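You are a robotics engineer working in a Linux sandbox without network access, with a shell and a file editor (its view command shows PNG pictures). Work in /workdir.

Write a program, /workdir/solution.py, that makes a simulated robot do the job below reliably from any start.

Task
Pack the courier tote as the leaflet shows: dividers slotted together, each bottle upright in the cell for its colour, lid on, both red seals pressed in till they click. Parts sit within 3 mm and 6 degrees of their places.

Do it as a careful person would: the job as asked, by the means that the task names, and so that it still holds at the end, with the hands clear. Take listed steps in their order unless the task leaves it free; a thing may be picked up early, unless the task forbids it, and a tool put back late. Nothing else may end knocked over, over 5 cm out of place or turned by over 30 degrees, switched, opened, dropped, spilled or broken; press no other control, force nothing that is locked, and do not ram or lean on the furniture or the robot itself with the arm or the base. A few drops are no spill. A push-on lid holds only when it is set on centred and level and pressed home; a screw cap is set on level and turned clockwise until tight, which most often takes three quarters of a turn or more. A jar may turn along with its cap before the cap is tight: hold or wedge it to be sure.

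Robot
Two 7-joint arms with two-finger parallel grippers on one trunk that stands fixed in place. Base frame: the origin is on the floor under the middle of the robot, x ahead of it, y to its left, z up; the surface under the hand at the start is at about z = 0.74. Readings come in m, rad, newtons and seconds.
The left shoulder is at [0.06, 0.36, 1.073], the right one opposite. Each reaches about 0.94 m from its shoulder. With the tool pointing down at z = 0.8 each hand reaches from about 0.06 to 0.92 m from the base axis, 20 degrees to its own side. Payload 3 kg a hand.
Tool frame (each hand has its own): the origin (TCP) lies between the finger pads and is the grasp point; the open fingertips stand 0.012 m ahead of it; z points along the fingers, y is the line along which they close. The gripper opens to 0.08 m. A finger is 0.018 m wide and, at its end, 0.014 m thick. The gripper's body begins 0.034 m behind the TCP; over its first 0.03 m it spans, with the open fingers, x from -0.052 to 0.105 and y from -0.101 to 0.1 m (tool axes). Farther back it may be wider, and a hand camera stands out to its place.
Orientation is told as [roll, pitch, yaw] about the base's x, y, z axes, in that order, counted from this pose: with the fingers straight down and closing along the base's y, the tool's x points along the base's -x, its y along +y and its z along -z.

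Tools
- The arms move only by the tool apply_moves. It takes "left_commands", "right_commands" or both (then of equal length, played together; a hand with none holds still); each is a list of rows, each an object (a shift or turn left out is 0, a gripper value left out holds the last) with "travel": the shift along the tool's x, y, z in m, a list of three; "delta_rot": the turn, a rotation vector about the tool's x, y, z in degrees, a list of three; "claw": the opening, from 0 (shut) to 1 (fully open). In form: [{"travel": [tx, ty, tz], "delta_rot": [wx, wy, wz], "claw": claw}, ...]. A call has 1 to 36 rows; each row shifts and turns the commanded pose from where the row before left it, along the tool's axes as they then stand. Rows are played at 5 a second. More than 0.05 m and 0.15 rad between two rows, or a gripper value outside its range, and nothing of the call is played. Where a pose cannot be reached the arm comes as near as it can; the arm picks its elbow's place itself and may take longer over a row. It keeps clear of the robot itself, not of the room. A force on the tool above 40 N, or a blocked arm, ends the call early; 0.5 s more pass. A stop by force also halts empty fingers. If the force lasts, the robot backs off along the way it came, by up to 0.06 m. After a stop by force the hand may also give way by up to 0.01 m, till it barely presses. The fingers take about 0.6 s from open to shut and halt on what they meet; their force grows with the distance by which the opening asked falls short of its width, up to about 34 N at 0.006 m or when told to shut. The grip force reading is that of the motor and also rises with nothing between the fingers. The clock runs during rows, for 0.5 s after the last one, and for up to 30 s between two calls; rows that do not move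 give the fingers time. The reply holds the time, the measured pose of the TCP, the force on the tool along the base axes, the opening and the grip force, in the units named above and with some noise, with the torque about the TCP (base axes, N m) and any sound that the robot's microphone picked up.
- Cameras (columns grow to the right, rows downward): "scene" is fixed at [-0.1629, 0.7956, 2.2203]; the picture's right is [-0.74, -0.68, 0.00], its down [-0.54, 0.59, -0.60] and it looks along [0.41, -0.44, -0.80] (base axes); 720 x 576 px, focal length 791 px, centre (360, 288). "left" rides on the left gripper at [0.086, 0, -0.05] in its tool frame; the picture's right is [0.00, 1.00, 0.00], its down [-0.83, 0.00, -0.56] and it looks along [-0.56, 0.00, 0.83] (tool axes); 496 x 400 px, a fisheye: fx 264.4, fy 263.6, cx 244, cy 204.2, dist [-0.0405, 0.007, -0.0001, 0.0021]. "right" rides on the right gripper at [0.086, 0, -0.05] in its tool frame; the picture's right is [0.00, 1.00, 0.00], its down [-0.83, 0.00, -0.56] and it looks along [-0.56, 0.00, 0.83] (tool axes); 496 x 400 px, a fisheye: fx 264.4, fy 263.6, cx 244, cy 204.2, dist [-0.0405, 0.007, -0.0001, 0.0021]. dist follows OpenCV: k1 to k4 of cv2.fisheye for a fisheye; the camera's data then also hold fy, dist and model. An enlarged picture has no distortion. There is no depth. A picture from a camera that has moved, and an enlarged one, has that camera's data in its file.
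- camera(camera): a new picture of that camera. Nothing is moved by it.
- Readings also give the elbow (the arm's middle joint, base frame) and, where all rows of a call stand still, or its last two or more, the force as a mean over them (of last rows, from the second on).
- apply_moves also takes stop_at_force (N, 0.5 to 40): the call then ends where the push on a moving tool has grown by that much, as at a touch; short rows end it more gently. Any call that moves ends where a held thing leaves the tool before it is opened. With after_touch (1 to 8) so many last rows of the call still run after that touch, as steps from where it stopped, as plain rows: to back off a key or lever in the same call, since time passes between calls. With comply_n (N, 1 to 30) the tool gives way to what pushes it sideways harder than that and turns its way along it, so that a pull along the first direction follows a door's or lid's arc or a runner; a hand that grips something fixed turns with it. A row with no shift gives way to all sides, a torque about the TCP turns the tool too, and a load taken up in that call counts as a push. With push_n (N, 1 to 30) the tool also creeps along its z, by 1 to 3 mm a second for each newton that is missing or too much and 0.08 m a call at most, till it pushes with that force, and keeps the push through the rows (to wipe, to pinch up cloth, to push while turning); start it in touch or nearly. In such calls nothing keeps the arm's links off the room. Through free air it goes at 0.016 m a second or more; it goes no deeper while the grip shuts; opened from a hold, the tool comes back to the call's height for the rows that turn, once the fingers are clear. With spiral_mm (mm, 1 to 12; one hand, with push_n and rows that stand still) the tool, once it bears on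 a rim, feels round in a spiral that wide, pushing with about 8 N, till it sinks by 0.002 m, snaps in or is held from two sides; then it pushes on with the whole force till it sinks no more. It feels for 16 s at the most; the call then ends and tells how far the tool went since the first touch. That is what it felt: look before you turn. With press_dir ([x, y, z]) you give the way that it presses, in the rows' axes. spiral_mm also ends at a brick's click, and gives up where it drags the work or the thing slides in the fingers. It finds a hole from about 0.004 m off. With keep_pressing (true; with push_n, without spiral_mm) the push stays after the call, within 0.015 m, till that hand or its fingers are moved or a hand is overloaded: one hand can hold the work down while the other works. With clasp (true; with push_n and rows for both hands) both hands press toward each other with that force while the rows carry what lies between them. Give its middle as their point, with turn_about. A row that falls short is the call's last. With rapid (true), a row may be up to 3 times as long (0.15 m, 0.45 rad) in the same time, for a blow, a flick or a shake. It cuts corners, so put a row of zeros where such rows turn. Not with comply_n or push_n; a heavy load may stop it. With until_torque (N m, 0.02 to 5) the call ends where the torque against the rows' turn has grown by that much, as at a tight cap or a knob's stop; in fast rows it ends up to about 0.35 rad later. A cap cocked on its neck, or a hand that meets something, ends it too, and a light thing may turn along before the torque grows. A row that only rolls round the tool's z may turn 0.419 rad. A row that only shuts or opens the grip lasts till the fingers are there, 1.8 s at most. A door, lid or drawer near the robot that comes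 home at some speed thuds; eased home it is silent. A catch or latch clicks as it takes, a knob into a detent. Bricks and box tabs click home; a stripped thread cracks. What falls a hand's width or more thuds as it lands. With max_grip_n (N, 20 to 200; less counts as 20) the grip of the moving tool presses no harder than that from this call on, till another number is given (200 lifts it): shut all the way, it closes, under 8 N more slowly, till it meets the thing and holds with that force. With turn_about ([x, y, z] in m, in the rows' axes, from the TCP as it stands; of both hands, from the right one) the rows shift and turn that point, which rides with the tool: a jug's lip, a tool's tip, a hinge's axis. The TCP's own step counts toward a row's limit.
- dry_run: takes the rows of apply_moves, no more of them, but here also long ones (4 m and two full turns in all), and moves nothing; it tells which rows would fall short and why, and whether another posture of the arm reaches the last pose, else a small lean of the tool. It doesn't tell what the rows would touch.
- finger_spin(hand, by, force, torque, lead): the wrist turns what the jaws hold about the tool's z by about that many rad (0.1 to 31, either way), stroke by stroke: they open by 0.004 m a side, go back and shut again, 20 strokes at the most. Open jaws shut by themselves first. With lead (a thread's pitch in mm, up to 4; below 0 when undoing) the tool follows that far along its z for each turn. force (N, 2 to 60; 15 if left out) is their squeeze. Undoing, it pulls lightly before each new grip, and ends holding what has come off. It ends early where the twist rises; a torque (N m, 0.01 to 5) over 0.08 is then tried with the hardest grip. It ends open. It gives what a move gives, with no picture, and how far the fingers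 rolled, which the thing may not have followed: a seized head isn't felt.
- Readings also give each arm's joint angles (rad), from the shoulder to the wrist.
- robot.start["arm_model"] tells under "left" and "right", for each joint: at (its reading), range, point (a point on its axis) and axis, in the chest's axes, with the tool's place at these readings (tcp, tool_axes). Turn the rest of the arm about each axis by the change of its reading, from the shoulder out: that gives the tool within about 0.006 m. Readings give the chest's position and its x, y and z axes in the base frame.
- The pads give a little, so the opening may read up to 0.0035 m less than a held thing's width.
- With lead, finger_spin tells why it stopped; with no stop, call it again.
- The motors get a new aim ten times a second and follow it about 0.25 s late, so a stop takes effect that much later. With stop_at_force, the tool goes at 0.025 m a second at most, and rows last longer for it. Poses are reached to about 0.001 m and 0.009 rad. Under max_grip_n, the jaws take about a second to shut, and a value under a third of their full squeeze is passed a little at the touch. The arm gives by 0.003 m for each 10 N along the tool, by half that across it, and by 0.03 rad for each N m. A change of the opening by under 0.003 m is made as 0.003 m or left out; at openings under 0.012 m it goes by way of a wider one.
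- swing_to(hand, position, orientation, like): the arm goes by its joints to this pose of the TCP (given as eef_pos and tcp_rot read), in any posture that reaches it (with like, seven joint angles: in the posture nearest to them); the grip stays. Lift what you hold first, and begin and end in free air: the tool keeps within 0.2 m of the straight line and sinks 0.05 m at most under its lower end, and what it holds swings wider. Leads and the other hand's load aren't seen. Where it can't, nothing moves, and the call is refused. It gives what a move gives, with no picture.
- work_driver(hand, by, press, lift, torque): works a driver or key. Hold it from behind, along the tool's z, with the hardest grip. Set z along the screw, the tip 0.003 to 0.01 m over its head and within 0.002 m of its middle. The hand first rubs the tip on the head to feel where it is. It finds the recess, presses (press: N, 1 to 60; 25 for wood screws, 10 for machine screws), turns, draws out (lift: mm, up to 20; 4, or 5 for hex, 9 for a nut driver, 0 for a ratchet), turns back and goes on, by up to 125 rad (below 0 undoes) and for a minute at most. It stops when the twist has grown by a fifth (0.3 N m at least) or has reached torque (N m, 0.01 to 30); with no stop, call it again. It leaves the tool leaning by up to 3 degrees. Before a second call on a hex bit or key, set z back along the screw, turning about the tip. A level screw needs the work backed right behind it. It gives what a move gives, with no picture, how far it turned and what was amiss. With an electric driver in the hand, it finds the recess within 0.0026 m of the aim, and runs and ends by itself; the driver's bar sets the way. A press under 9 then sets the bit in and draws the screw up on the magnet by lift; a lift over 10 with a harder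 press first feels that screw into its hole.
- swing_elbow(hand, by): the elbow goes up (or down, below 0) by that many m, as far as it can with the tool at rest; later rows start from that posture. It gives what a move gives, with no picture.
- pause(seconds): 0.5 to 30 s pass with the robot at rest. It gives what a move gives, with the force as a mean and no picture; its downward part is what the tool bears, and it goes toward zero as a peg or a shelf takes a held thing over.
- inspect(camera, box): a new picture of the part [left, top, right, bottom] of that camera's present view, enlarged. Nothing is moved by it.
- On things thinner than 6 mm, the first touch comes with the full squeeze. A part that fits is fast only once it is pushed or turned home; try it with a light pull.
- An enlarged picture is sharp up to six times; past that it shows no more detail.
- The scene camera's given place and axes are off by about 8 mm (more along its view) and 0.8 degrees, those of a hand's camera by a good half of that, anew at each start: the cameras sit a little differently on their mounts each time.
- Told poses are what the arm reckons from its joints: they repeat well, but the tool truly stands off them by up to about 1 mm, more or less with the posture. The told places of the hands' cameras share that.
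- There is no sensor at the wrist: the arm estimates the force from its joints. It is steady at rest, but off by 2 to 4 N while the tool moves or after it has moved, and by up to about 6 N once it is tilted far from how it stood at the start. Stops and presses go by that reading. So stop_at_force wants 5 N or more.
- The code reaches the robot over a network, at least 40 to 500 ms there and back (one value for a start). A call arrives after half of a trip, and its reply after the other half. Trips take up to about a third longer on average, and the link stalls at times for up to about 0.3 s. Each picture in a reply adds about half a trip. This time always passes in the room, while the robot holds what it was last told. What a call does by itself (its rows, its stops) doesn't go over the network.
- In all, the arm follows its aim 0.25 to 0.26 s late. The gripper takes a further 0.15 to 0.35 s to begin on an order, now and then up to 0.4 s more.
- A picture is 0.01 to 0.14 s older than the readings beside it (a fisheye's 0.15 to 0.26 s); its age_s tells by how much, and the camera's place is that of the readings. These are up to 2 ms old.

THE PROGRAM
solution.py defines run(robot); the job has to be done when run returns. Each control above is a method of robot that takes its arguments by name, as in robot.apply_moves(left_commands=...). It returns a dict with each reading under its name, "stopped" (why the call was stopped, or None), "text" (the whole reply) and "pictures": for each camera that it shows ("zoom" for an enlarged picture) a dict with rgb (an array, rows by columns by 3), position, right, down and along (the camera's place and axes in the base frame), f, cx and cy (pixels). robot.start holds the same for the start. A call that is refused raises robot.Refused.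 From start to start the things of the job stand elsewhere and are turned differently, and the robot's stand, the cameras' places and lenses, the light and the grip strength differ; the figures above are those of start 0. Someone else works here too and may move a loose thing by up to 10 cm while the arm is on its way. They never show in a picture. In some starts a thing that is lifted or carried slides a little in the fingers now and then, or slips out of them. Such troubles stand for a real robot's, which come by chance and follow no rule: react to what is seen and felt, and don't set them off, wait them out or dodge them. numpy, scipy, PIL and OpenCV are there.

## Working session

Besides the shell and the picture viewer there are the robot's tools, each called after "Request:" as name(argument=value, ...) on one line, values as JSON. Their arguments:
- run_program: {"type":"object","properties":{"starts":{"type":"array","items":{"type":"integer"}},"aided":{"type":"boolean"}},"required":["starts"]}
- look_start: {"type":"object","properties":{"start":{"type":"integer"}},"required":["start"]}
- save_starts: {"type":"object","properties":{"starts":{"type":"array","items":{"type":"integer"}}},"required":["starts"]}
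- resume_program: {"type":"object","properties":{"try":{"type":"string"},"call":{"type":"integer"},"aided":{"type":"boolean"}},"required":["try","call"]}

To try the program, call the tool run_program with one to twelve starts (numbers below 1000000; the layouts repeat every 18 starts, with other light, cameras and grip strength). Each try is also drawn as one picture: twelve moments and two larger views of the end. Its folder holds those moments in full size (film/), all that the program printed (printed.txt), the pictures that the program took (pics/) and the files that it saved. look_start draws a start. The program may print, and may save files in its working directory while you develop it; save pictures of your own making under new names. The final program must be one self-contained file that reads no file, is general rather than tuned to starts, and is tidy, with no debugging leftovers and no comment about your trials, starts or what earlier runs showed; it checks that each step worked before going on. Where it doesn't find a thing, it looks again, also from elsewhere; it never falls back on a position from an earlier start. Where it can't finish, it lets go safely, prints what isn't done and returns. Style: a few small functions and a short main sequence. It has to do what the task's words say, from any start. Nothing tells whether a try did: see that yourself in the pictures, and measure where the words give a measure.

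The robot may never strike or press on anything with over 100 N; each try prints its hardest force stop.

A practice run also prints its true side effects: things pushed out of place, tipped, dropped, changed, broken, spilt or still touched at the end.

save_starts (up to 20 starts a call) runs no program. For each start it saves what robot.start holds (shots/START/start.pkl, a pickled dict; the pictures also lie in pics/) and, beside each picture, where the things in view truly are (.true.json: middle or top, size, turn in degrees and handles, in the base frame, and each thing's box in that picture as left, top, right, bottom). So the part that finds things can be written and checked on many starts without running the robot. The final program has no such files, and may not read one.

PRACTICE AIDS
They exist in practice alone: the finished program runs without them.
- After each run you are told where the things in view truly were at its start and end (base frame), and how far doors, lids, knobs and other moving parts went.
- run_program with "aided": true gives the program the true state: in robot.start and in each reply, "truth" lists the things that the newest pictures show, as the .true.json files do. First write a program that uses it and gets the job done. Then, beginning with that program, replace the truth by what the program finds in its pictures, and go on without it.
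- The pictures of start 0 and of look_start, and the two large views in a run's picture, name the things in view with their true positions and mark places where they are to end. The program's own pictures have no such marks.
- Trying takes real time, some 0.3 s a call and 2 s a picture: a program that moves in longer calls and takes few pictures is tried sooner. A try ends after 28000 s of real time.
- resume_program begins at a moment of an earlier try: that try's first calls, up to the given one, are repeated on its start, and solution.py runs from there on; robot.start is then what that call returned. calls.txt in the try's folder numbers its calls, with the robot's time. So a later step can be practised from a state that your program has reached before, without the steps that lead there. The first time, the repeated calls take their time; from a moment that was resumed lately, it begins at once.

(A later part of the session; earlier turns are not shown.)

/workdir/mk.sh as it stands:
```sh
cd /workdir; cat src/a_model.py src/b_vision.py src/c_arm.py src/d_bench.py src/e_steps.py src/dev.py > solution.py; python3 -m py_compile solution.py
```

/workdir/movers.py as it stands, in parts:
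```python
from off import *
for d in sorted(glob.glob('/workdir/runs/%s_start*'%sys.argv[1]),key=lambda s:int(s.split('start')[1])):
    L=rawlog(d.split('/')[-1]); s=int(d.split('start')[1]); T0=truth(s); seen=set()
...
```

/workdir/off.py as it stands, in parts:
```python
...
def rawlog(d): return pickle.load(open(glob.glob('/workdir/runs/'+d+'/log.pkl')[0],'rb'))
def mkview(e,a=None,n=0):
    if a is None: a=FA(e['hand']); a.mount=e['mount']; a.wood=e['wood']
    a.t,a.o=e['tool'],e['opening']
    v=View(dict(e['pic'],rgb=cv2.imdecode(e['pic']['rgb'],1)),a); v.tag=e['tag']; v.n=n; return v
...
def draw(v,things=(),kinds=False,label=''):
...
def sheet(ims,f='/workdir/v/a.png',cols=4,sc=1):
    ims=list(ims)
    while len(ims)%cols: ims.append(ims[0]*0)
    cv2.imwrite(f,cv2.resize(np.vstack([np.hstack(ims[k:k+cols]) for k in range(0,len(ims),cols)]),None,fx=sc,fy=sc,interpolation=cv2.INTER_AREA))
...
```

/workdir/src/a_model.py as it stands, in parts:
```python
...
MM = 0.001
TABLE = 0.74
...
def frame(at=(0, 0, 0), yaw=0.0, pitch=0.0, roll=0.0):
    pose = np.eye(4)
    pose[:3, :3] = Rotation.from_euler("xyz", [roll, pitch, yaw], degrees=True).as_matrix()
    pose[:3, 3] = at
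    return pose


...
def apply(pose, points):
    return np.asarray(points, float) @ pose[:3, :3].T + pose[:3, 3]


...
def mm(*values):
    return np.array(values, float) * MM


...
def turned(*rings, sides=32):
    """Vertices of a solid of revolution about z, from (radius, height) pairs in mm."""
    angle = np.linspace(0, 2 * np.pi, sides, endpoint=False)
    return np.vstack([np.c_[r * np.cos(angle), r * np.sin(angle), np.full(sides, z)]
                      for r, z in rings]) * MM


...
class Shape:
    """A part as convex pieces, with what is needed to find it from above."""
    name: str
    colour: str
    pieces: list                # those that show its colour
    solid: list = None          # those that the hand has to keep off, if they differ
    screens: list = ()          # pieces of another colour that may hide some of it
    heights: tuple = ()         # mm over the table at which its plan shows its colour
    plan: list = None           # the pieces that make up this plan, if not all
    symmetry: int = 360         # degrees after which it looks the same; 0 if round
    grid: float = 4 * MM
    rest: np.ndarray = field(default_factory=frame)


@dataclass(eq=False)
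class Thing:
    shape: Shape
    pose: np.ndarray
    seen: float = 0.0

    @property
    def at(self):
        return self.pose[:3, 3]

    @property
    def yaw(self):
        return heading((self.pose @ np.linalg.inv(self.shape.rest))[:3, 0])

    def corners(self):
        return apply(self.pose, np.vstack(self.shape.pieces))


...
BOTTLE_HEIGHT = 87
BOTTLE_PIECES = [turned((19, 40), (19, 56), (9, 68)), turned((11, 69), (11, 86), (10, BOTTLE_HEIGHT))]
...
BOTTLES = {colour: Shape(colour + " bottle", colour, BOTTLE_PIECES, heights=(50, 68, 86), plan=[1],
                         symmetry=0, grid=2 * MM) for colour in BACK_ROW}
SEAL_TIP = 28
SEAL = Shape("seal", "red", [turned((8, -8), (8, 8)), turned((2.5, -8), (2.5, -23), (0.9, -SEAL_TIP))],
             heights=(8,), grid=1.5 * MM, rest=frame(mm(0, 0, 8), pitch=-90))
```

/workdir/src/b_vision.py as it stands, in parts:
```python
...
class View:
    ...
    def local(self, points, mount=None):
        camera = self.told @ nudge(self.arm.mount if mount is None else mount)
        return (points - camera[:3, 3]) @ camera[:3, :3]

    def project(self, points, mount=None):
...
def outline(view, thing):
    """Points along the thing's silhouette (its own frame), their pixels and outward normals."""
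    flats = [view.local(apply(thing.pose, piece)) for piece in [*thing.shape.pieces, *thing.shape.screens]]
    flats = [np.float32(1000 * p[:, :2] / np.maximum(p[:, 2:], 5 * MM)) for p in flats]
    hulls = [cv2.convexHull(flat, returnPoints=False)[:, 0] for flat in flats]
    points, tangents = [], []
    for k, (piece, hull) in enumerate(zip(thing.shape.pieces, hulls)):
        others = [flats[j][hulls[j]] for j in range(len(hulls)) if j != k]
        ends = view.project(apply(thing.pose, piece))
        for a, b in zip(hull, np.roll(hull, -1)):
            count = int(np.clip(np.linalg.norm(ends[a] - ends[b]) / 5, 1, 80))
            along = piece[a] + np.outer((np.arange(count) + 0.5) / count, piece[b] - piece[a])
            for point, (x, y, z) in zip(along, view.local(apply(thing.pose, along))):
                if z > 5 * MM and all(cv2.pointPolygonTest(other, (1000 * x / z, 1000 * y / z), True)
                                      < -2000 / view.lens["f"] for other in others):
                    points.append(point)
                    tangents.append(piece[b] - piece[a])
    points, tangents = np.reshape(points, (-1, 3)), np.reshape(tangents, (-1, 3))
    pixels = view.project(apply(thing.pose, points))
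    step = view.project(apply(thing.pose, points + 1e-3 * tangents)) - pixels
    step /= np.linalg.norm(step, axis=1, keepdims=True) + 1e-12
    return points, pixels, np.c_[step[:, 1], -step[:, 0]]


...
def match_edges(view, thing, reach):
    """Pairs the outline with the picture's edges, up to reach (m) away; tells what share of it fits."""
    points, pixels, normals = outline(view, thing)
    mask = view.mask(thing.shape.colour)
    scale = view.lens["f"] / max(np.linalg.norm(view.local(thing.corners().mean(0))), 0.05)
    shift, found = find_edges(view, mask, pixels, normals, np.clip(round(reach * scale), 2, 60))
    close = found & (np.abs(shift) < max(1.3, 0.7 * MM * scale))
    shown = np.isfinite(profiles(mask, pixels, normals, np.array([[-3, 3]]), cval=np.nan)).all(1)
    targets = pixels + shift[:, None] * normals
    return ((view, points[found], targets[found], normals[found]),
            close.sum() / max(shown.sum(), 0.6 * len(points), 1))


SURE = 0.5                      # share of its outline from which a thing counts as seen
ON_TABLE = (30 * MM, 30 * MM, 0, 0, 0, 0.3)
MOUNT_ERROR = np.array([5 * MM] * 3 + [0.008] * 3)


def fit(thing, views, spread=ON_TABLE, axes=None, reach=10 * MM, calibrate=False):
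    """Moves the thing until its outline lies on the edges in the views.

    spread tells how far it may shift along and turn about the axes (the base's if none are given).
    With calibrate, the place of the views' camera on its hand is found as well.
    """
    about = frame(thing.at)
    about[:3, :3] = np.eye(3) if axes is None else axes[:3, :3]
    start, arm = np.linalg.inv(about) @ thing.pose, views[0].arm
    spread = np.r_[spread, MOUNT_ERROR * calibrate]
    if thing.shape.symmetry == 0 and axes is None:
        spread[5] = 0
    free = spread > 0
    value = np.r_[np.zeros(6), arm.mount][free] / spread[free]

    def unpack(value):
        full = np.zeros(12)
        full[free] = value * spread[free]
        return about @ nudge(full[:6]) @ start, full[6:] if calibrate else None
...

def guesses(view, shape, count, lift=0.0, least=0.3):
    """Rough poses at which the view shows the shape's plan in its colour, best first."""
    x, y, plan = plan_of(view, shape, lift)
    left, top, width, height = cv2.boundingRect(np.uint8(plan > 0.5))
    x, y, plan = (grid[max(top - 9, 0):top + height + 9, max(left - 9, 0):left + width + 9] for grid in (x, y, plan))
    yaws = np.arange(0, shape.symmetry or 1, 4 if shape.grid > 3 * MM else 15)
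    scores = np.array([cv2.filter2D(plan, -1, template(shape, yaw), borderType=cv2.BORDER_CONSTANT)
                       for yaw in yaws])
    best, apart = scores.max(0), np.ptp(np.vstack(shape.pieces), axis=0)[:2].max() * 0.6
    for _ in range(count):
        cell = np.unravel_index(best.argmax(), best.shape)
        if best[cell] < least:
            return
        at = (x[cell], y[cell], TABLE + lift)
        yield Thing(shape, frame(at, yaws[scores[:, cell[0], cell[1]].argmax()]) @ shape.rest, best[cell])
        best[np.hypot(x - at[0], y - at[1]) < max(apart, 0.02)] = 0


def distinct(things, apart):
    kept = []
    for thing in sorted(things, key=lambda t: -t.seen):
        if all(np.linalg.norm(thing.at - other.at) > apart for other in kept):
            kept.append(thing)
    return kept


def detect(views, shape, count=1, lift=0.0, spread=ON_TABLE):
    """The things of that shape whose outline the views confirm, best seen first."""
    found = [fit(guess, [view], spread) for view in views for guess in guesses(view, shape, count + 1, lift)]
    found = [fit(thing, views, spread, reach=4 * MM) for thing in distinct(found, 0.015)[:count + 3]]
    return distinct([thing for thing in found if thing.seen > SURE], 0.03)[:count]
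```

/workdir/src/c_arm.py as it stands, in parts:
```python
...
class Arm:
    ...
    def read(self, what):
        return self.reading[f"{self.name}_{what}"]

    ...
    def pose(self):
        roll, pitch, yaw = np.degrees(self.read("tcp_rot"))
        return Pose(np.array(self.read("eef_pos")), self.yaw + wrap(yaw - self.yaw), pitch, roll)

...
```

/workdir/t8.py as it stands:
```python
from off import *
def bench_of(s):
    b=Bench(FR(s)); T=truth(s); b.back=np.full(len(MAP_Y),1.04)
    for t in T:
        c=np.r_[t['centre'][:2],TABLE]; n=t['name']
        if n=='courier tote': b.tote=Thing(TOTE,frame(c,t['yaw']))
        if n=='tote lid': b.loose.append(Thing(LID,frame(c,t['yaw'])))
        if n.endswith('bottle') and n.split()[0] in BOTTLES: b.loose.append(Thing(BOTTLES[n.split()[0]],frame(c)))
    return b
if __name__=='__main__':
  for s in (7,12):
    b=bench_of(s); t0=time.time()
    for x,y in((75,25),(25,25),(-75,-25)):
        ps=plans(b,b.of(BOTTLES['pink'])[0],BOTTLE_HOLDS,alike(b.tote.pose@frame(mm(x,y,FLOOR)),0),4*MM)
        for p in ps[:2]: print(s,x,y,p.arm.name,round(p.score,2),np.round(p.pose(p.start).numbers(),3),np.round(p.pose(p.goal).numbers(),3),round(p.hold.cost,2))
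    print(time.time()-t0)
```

View /workdir/v/a.png

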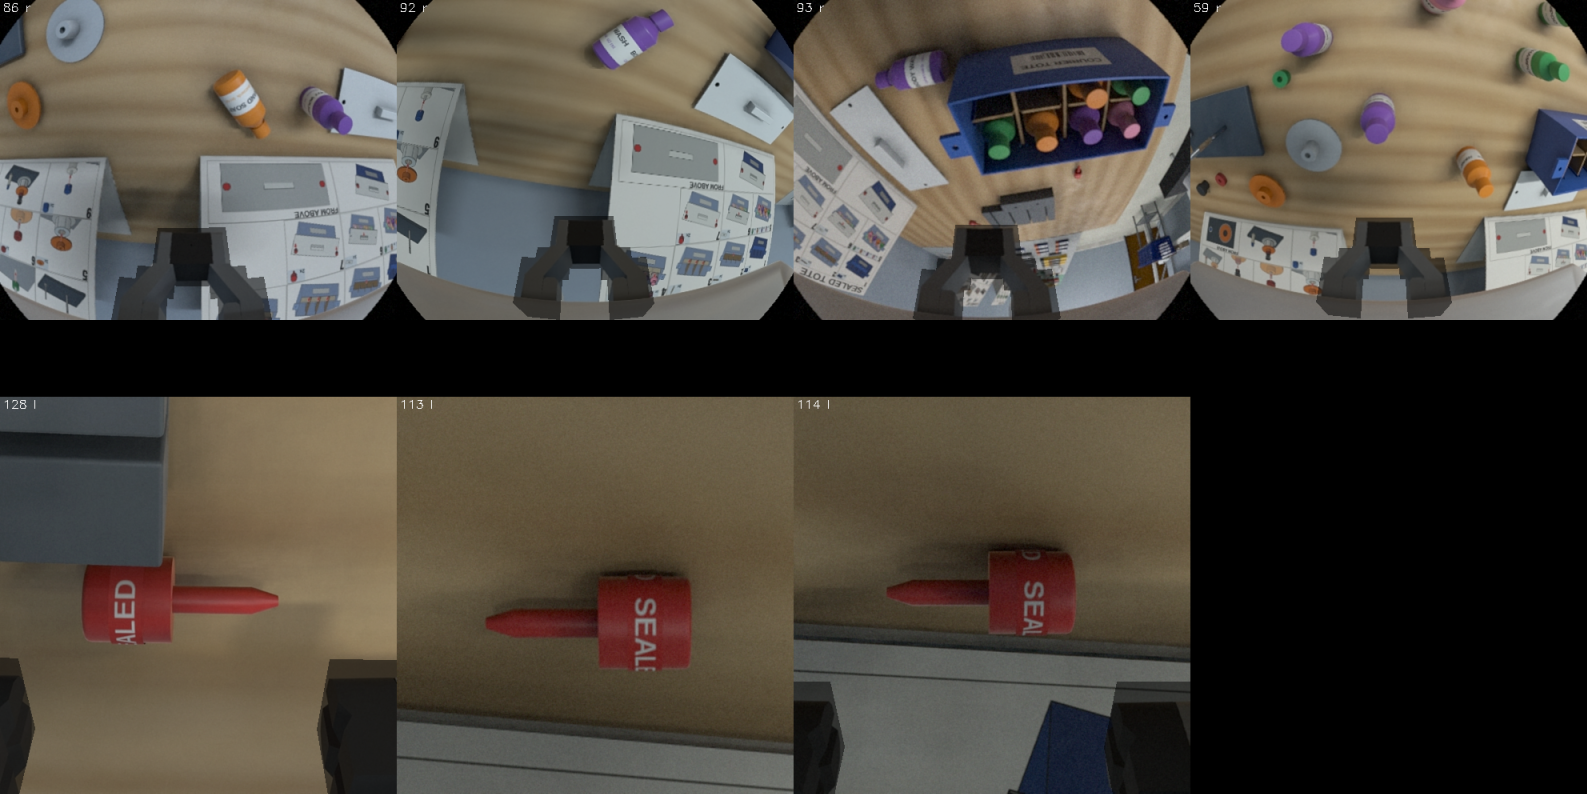

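```bash
cd /workdir && python3 - <<'E'
from off import *
ims=[]
for s,ns,at,yaw in ((18,(127,128),(742.3,405.2),91.3),(34,(113,114),(825,168.8),-82.8),(19,(123,124),(414.2,-85.6),45.2)):
    L=rawlog('010_start%d'%s); a=None
    vs=[mkview(L[n],n=n) for n in ns]
    t=fit(Thing(SEAL,frame((at[0]*MM,at[1]*MM,TABLE),yaw)@SEAL.rest),vs,reach=8*MM)
    print(np.round(t.at*1000,1),[round(match_edges(v,t,1.5*MM)[1],2) for v in vs])
    ims+=[draw(v,[t]) for v in vs]
    t=fit(t,vs,spread=(.03,.03,.003,0.05,0.05,.3),reach=3*MM); print('  free',np.round(t.at*1000,1),np.round(np.degrees(t.pose[2,2]),1),[round(match_edges(v,t,1.5*MM)[1],2) for v in vs])
sheet(ims,cols=3,sc=1)
E
```

```text
[742.3 405.3 748. ] [np.float64(0.98), np.float64(0.42)]
  free [741.3 405.2 750.1] 0.3 [np.float64(0.98), np.float64(0.67)]
[825.  168.8 748. ] [np.float64(0.97), np.float64(0.43)]
  free [822.7 168.8 750.3] 0.4 [np.float64(0.95), np.float64(0.66)]
[414.2 -85.6 748. ] [np.float64(0.91), np.float64(0.94)]
  free [414.1 -85.7 747.8] -1.1 [np.float64(0.9), np.float64(0.94)]
```

View /workdir/v/a.png

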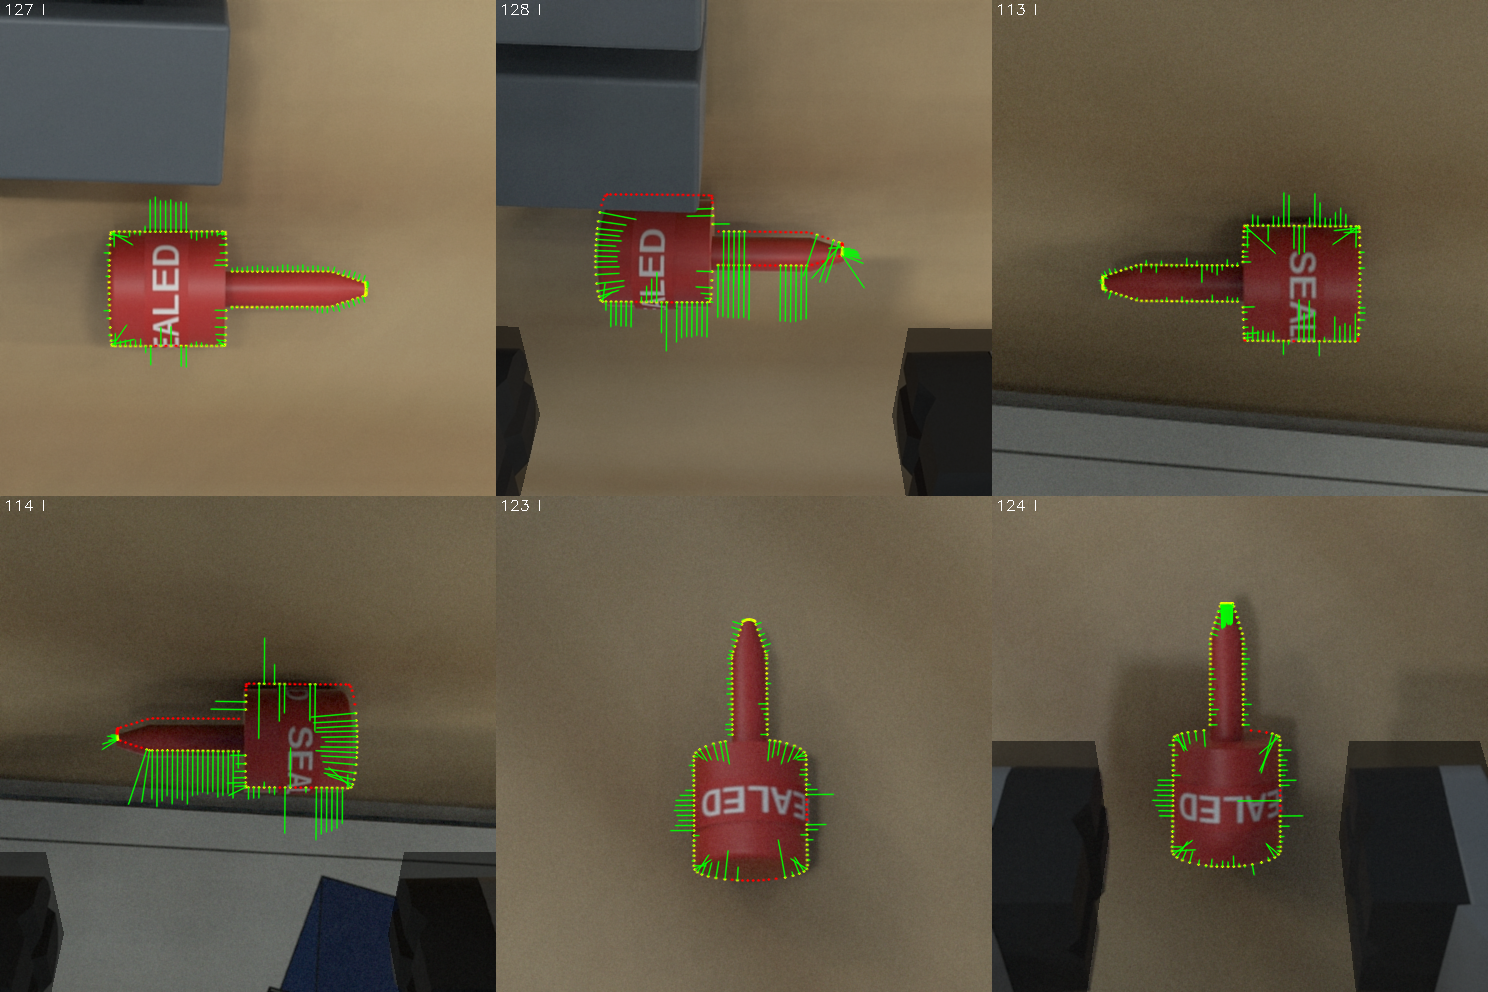

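```bash
cd /workdir && cat > cells.py <<'E'
from off import *
allv=[]
for d in sorted(glob.glob('/workdir/runs/%s_start*'%sys.argv[1]),key=lambda s:int(s.split('start')[1])):
    L=rawlog(d.split('/')[-1]); best=None
    for e in L:
        tote=[x for x in e['truth'] if 'courier' in x['name']]
        if not tote: continue
        b=[x for x in e['truth'] if 'bottle' in x['name'] and abs(x['centre'][2]-0.787)<0.002 and np.linalg.norm(np.subtract(x['centre'],tote[0]['centre']))<0.1]
        dv=[x for x in e['truth'] if 'divider' in x['name'] and np.linalg.norm(np.subtract(x['centre'],tote[0]['centre']))<0.07]
        if best is None or len(b)>=len(best[1]): best=(tote[0],b,dv)
    t,b,dv=best; 
    inv=np.linalg.inv(frame(t['centre'],t['yaw'])); o=[]
    for x in b:
        p=apply(inv,x['centre'])[:2]*1000; c=(np.floor(p/50)+.5)*50; o.append('%s%s(%.1f,%.1f)'%('*' if np.linalg.norm(p-c)>2.2 else '',x['name'][:2],*(p-c))); allv.append(np.linalg.norm(p-c))
    print(d.split('/')[-1],' '.join(o))
print(len(allv),np.percentile(allv,[50,75,90,97,100]).round(1))
E
python3 cells.py 010; python3 -c "
from off import *
L=rawlog('010_start31'); print(L[100]['truth'][:3])"
```

```text
010_start18 gr(-1.5,0.0) gr(1.5,-0.0) or(0.1,-0.5) or(-0.1,0.5) pu(0.8,0.2) pu(-0.8,-0.2) pi(-0.5,0.2) pi(-0.4,0.4)
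010_start19 *gr(-2.4,0.3) gr(-0.7,-0.6) or(-1.9,-0.6) or(-0.3,0.0) pu(-1.2,-0.5) pu(-1.0,-0.0) pi(-1.4,-0.2) pi(-0.3,1.6)
010_start22 gr(0.3,-0.9) gr(-0.8,-0.4) or(-0.9,0.9) or(0.6,0.0) pu(0.4,-1.5) pu(0.3,-0.4) pi(0.3,-0.2) pi(-0.3,0.2)
010_start25 pi(0.2,-1.0)
010_start28 gr(-0.9,-1.1) gr(-1.4,-1.0) or(-1.1,-0.1) or(-1.2,0.2) *pu(-2.8,-0.2) pu(-0.7,0.8) pi(-1.8,0.7) pi(-0.5,-0.6)
010_start29 gr(-1.3,-1.3) gr(-1.0,1.2) or(-0.1,0.2) pu(0.2,1.2) pi(0.5,0.0)
010_start30 gr(0.2,0.1) gr(-1.2,-0.1) or(0.7,0.4) or(0.2,0.7) pu(0.6,0.8) pi(0.6,0.1)
010_start31 gr(-0.6,-0.3) gr(-0.4,1.3) or(0.4,-0.4) or(-1.4,-0.5) pu(-0.4,-0.4) pu(-0.6,-0.5) pi(-0.4,0.7) pi(0.4,0.3)
010_start32 gr(-1.0,1.9) gr(-0.2,-0.0) or(-0.7,1.2) or(0.5,-0.2) pu(-0.8,0.4) pu(-0.3,0.4) pi(0.9,0.4) pi(-1.0,0.6)
010_start33 gr(-0.8,0.6) gr(-0.2,1.4) or(-0.9,0.9) or(-1.1,0.1) pu(0.1,1.1) pu(-1.1,0.8) pi(-1.0,1.4) pi(-1.1,0.6)
010_start34 gr(-1.0,1.6) gr(-1.1,-0.8) or(-0.5,-1.8) or(-1.2,-0.4) pu(-0.2,-0.8) pu(0.3,-0.2) pi(-0.8,0.1) pi(-0.2,-0.2)
010_start35 gr(-0.2,0.4) gr(-0.8,-1.4) or(-0.9,-0.1) or(-0.1,0.1) pu(-0.1,0.9) pi(-0.1,0.6)
82 [1.  1.4 1.7 2.1 2.9]
[{'name': 'courier tote', 'centre': [0.672, 0.102, 0.789], 'size': [0.248, 0.102, 0.098], 'yaw': -89.0, 'tilt': 0, 'foot_top_z': [0.74, 0.838]}, {'name': 'long divider', 'centre': [0.672, 0.101, 0.774], 'size': [0.194, 0.003, 0.06], 'yaw': -89.0, 'tilt': 0, 'foot_top_z': [0.744, 0.804]}, {'name': 'short divider', 'centre': [0.671, 0.151, 0.774], 'size': [0.094, 0.003, 0.06], 'yaw': 1.0, 'tilt': 0, 'foot_top_z': [0.744, 0.804]}]
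```

```bash
cd /workdir && python3 - <<'E'
import re
p='src/a_model.py'; s=open(p).read()
s=s.replace('''    rest: np.ndarray = field(default_factory=frame)
''','''    rest: np.ndarray = field(default_factory=frame)


ON_TABLE = (30 * MM, 30 * MM, 0, 0, 0, 0.3)
ASKEW = (30 * MM, 30 * MM, 15 * MM, 0.3, 0.3, 0.3)
''')
s=s.replace('''    seen: float = 0.0

''','''    seen: float = 0.0           # share of its outline that the pictures confirm
    spread: tuple = ON_TABLE    # how far a fit may shift it along and turn it about the base's axes

''')
s=s.replace('''SEAL_TIP = 28
''','''FALLEN = {colour: replace(bottle, pieces=BOTTLE_PIECES + [turned((18, 0), (19, 1), (19, 11))],
                          screens=[turned((19, 12), (19, 39))], solid=[turned((19, 0), (19, 56), (11, BOTTLE_HEIGHT))],
                          heights=(19,), plan=None, symmetry=360, rest=frame(mm(44, 0, 19), pitch=-90))
          for colour, bottle in BOTTLES.items()}
SEAL_TIP = 28
''')
open(p,'w').write(s)
p='src/b_vision.py'; s=open(p).read()
s=s.replace('''ON_TABLE = (30 * MM, 30 * MM, 0, 0, 0, 0.3)
''','')
s=s.replace('''def fit(thing, views, spread=ON_TABLE, axes=None, reach=10 * MM, calibrate=False):
    """Moves the thing until its outline lies on the edges in the views.

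    spread tells how far it may shift along and turn about the axes (the base's if none are given).
    With calibrate''','''def fit(thing, views, reach=10 * MM, calibrate=False):
    """Moves the thing until its outline lies on the edges in the views.

    With calibrate''')
s=s.replace('''    about = frame(thing.at)
    about[:3, :3] = np.eye(3) if axes is None else axes[:3, :3]
''','''    about = frame(thing.middle)
''')
s=s.replace("spread = np.r_[spread, MOUNT","spread = np.r_[thing.spread, MOUNT").replace("symmetry == 0 and axes is None:","symmetry == 0:")
s=s.replace("max(1.3, 0.7 * MM * scale))","max(1.3, 0.47 * reach * scale))")
s=s.replace("thing.corners().mean(0)","thing.middle")
s=s.replace("def guesses(view, shape, count, lift=0.0, least=0.3):","def guesses(view, shape, count, lift, spread):").replace("best[cell] < least","best[cell] < 0.3")
s=s.replace("@ shape.rest, best[cell])","@ shape.rest, 0.0, spread)")
s=s.replace("np.linalg.norm(thing.at - other.at) > apart","np.linalg.norm(thing.middle - other.middle) > apart")
s=s.replace("[fit(guess, [view], spread) for view in views for guess in guesses(view, shape, count + 1, lift)]","[fit(guess, [view]) for view in views for guess in guesses(view, shape, count + 1, lift, spread)]")
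s=s.replace("fit(thing, views, spread, reach=4 * MM)","fit(thing, views, 4 * MM)")
open(p,'w').write(s)
p='src/a_model.py'; s=open(p).read()
s=s.replace('''    def corners(self):''','''    @property
    def middle(self):
        corners = self.corners()
        return (corners.min(0) + corners.max(0)) / 2

    def corners(self):''')
open(p,'w').write(s)
E
python3 - <<'E'
from off import *
ims=[]
for s,n,c in ((29,86,'orange'),(30,92,'purple'),(35,93,'purple')):
    L=rawlog('010_start%d'%s); v=mkview(L[n],n=n)
    f=detect([v],FALLEN[c],2); u=detect([v],BOTTLES[c],2)
    print([(np.round(t.middle*1000,1),round(t.yaw),round(t.seen,2)) for t in f],[(np.round(t.middle*1000,1),round(t.seen,2)) for t in u],[(t['centre'],t['yaw']) for t in L[n]['truth'] if c in t['name'] and t['tilt']>50])
    im=draw(v,f[:1]); x,y=np.int32(v.project(f[0].middle)); im=cv2.copyMakeBorder(im,70,70,70,70,0)[y:y+140,x:x+140]; ims.append(cv2.resize(im,(496,496)))
sheet(ims,cols=3,sc=0.8)
E
```

```text
[(array([ 772.8, -300. ,  759. ]), -143, np.float64(0.93))] [] [([0.774, -0.297, 0.759], -54.0)]
[(array([ 796.6, -138.8,  759. ]), -34, np.float64(0.62))] [] [([0.796, -0.138, 0.759], 55.0)]
[(array([732.2, -88.8, 759. ]), 170, np.float64(0.68))] [] [([0.733, -0.091, 0.759], -100.0)]
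```

View /workdir/v/a.png

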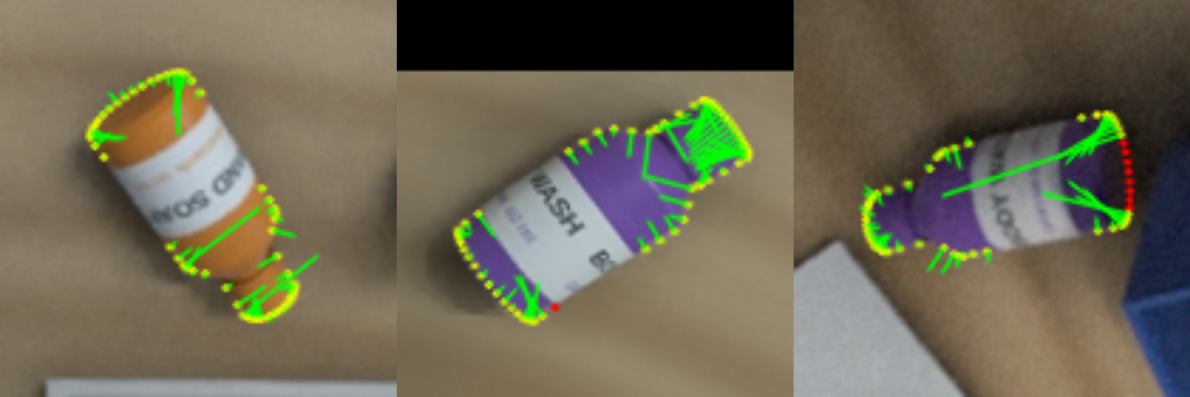

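```bash
cd /workdir && python3 - <<'E'
p='src/b_vision.py'; s=open(p).read()
a=s.index("    points, tangents = [], []"); b=s.index("    pixels = view.project(apply(thing.pose, points))")
s=s[:a]+'''    points, tangents = [], []
    for k, (piece, hull) in enumerate(zip(thing.shape.pieces, hulls)):
        others = [flats[j][hulls[j]] for j in range(len(hulls)) if j != k]
        loop = piece[np.r_[hull, hull[0]]]
        lengths = np.linalg.norm(np.diff(view.project(apply(thing.pose, loop)), axis=0), axis=1)
        count = int(np.clip(lengths.sum() / 5, 32, 300))
        marks = np.interp((np.arange(count) + 0.5) / count * lengths.sum(), np.r_[0, lengths.cumsum()], range(len(loop)))
        edges = np.minimum(marks.astype(int), len(hull) - 1)
        sides = np.diff(loop, axis=0)[edges]
        along = loop[edges] + (marks - edges)[:, None] * sides
        for point, side, (x, y, z) in zip(along, sides, view.local(apply(thing.pose, along))):
            if z > 5 * MM and all(cv2.pointPolygonTest(other, (1000 * x / z, 1000 * y / z), True)
                                  < -2000 / view.lens["f"] for other in others):
                points.append(point)
                tangents.append(side)
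    points, tangents = np.reshape(points, (-1, 3)), np.reshape(tangents, (-1, 3))
'''+s[b:]
open(p,'w').write(s)
E
cat t13.py; cat t15.py
```

```text
from off import *
for run in sys.argv[1:]:
    s=int(run.split('start')[1]); t0=time.time(); b,sv=rebench(run); T=truth(s); o='%s %.0fs n=%d'%(run,time.time()-t0,len(b.loose)); bs=[]
    for t in b.loose:
        if 'divider' in t.shape.name: continue
        nm={'rack':'long divider','lid':'tote lid'}.get(t.shape.name,t.shape.name)
        at=apply(t.pose,mm(66,0,0)) if t.shape is RACK else t.at
        e=1000*min([np.linalg.norm(at[:2]-k['centre'][:2]) for k in T if k['name']==nm] or [9])
        if 'bottle' in nm: bs.append((e,t.seen))
        else: o+=' | %s %.1f/%.2f'%(t.shape.name,e,t.seen)
    print(o,'| bottles err',np.round(sorted(np.array(bs)[:,0])[-2:],1),'seen',np.array(bs)[:,1].min().round(2),flush=True)
from t8 import *
exec(open('src/e_steps.py').read())
note=lambda *a:None
for s in map(int,sys.argv[1:]):
    b=bench_of(s); T=truth(s); lid=b.of(LID)[0]; b.back[np.abs(MAP_Y[:,0]-lid.at[1])<0.21]=lid.corners()[:,0].max()+0.012
    d=[t for t in T if t['name']=='long divider'][0]; rack=Thing(RACK,frame(np.r_[d['centre'][:2],TABLE],d['yaw']+90)@frame(mm(-66,0,0)))
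    b.loose=[lid,rack]; seat=b.tote.pose@frame(mm(0,0,92))
    P=lambda ps:'none' if not ps else '%s %.1f y%d p%d->y%d p%d'%(ps[0].arm.name[0],ps[0].score,ps[0].pose(ps[0].start).yaw,ps[0].pose(ps[0].start).pitch,ps[0].pose(ps[0].goal).yaw,ps[0].pose(ps[0].goal).pitch)
    o='%d lid %s'%(s,P(plans(b,lid,LID_HOLDS,alike(seat,180))))
    b.loose=[rack]; lid.pose=seat; b.packed=[lid]
    for t in T:
        if t['name']=='red seal':
            seal=Thing(SEAL,frame(np.r_[t['centre'][:2],TABLE],t['yaw']+YO)@frame(mm(-10,0,0))@SEAL.rest) if (YO:=180) is not None else 0
            o+=' | seal '+' / '.join(P(plans(b,seal,SEAL_HOLDS,alike(seat@frame(mm(x,0,LID_TOP+SEAL_TIP-12)),0),6*MM)) for x in(113,))
            o+=' lift '+P(plans(b,seal,SEAL_LIFTS,[frame((.5,-.25,TABLE),y)@SEAL.rest for y in range(0,360,90)]))
    print(o,flush=True)
```

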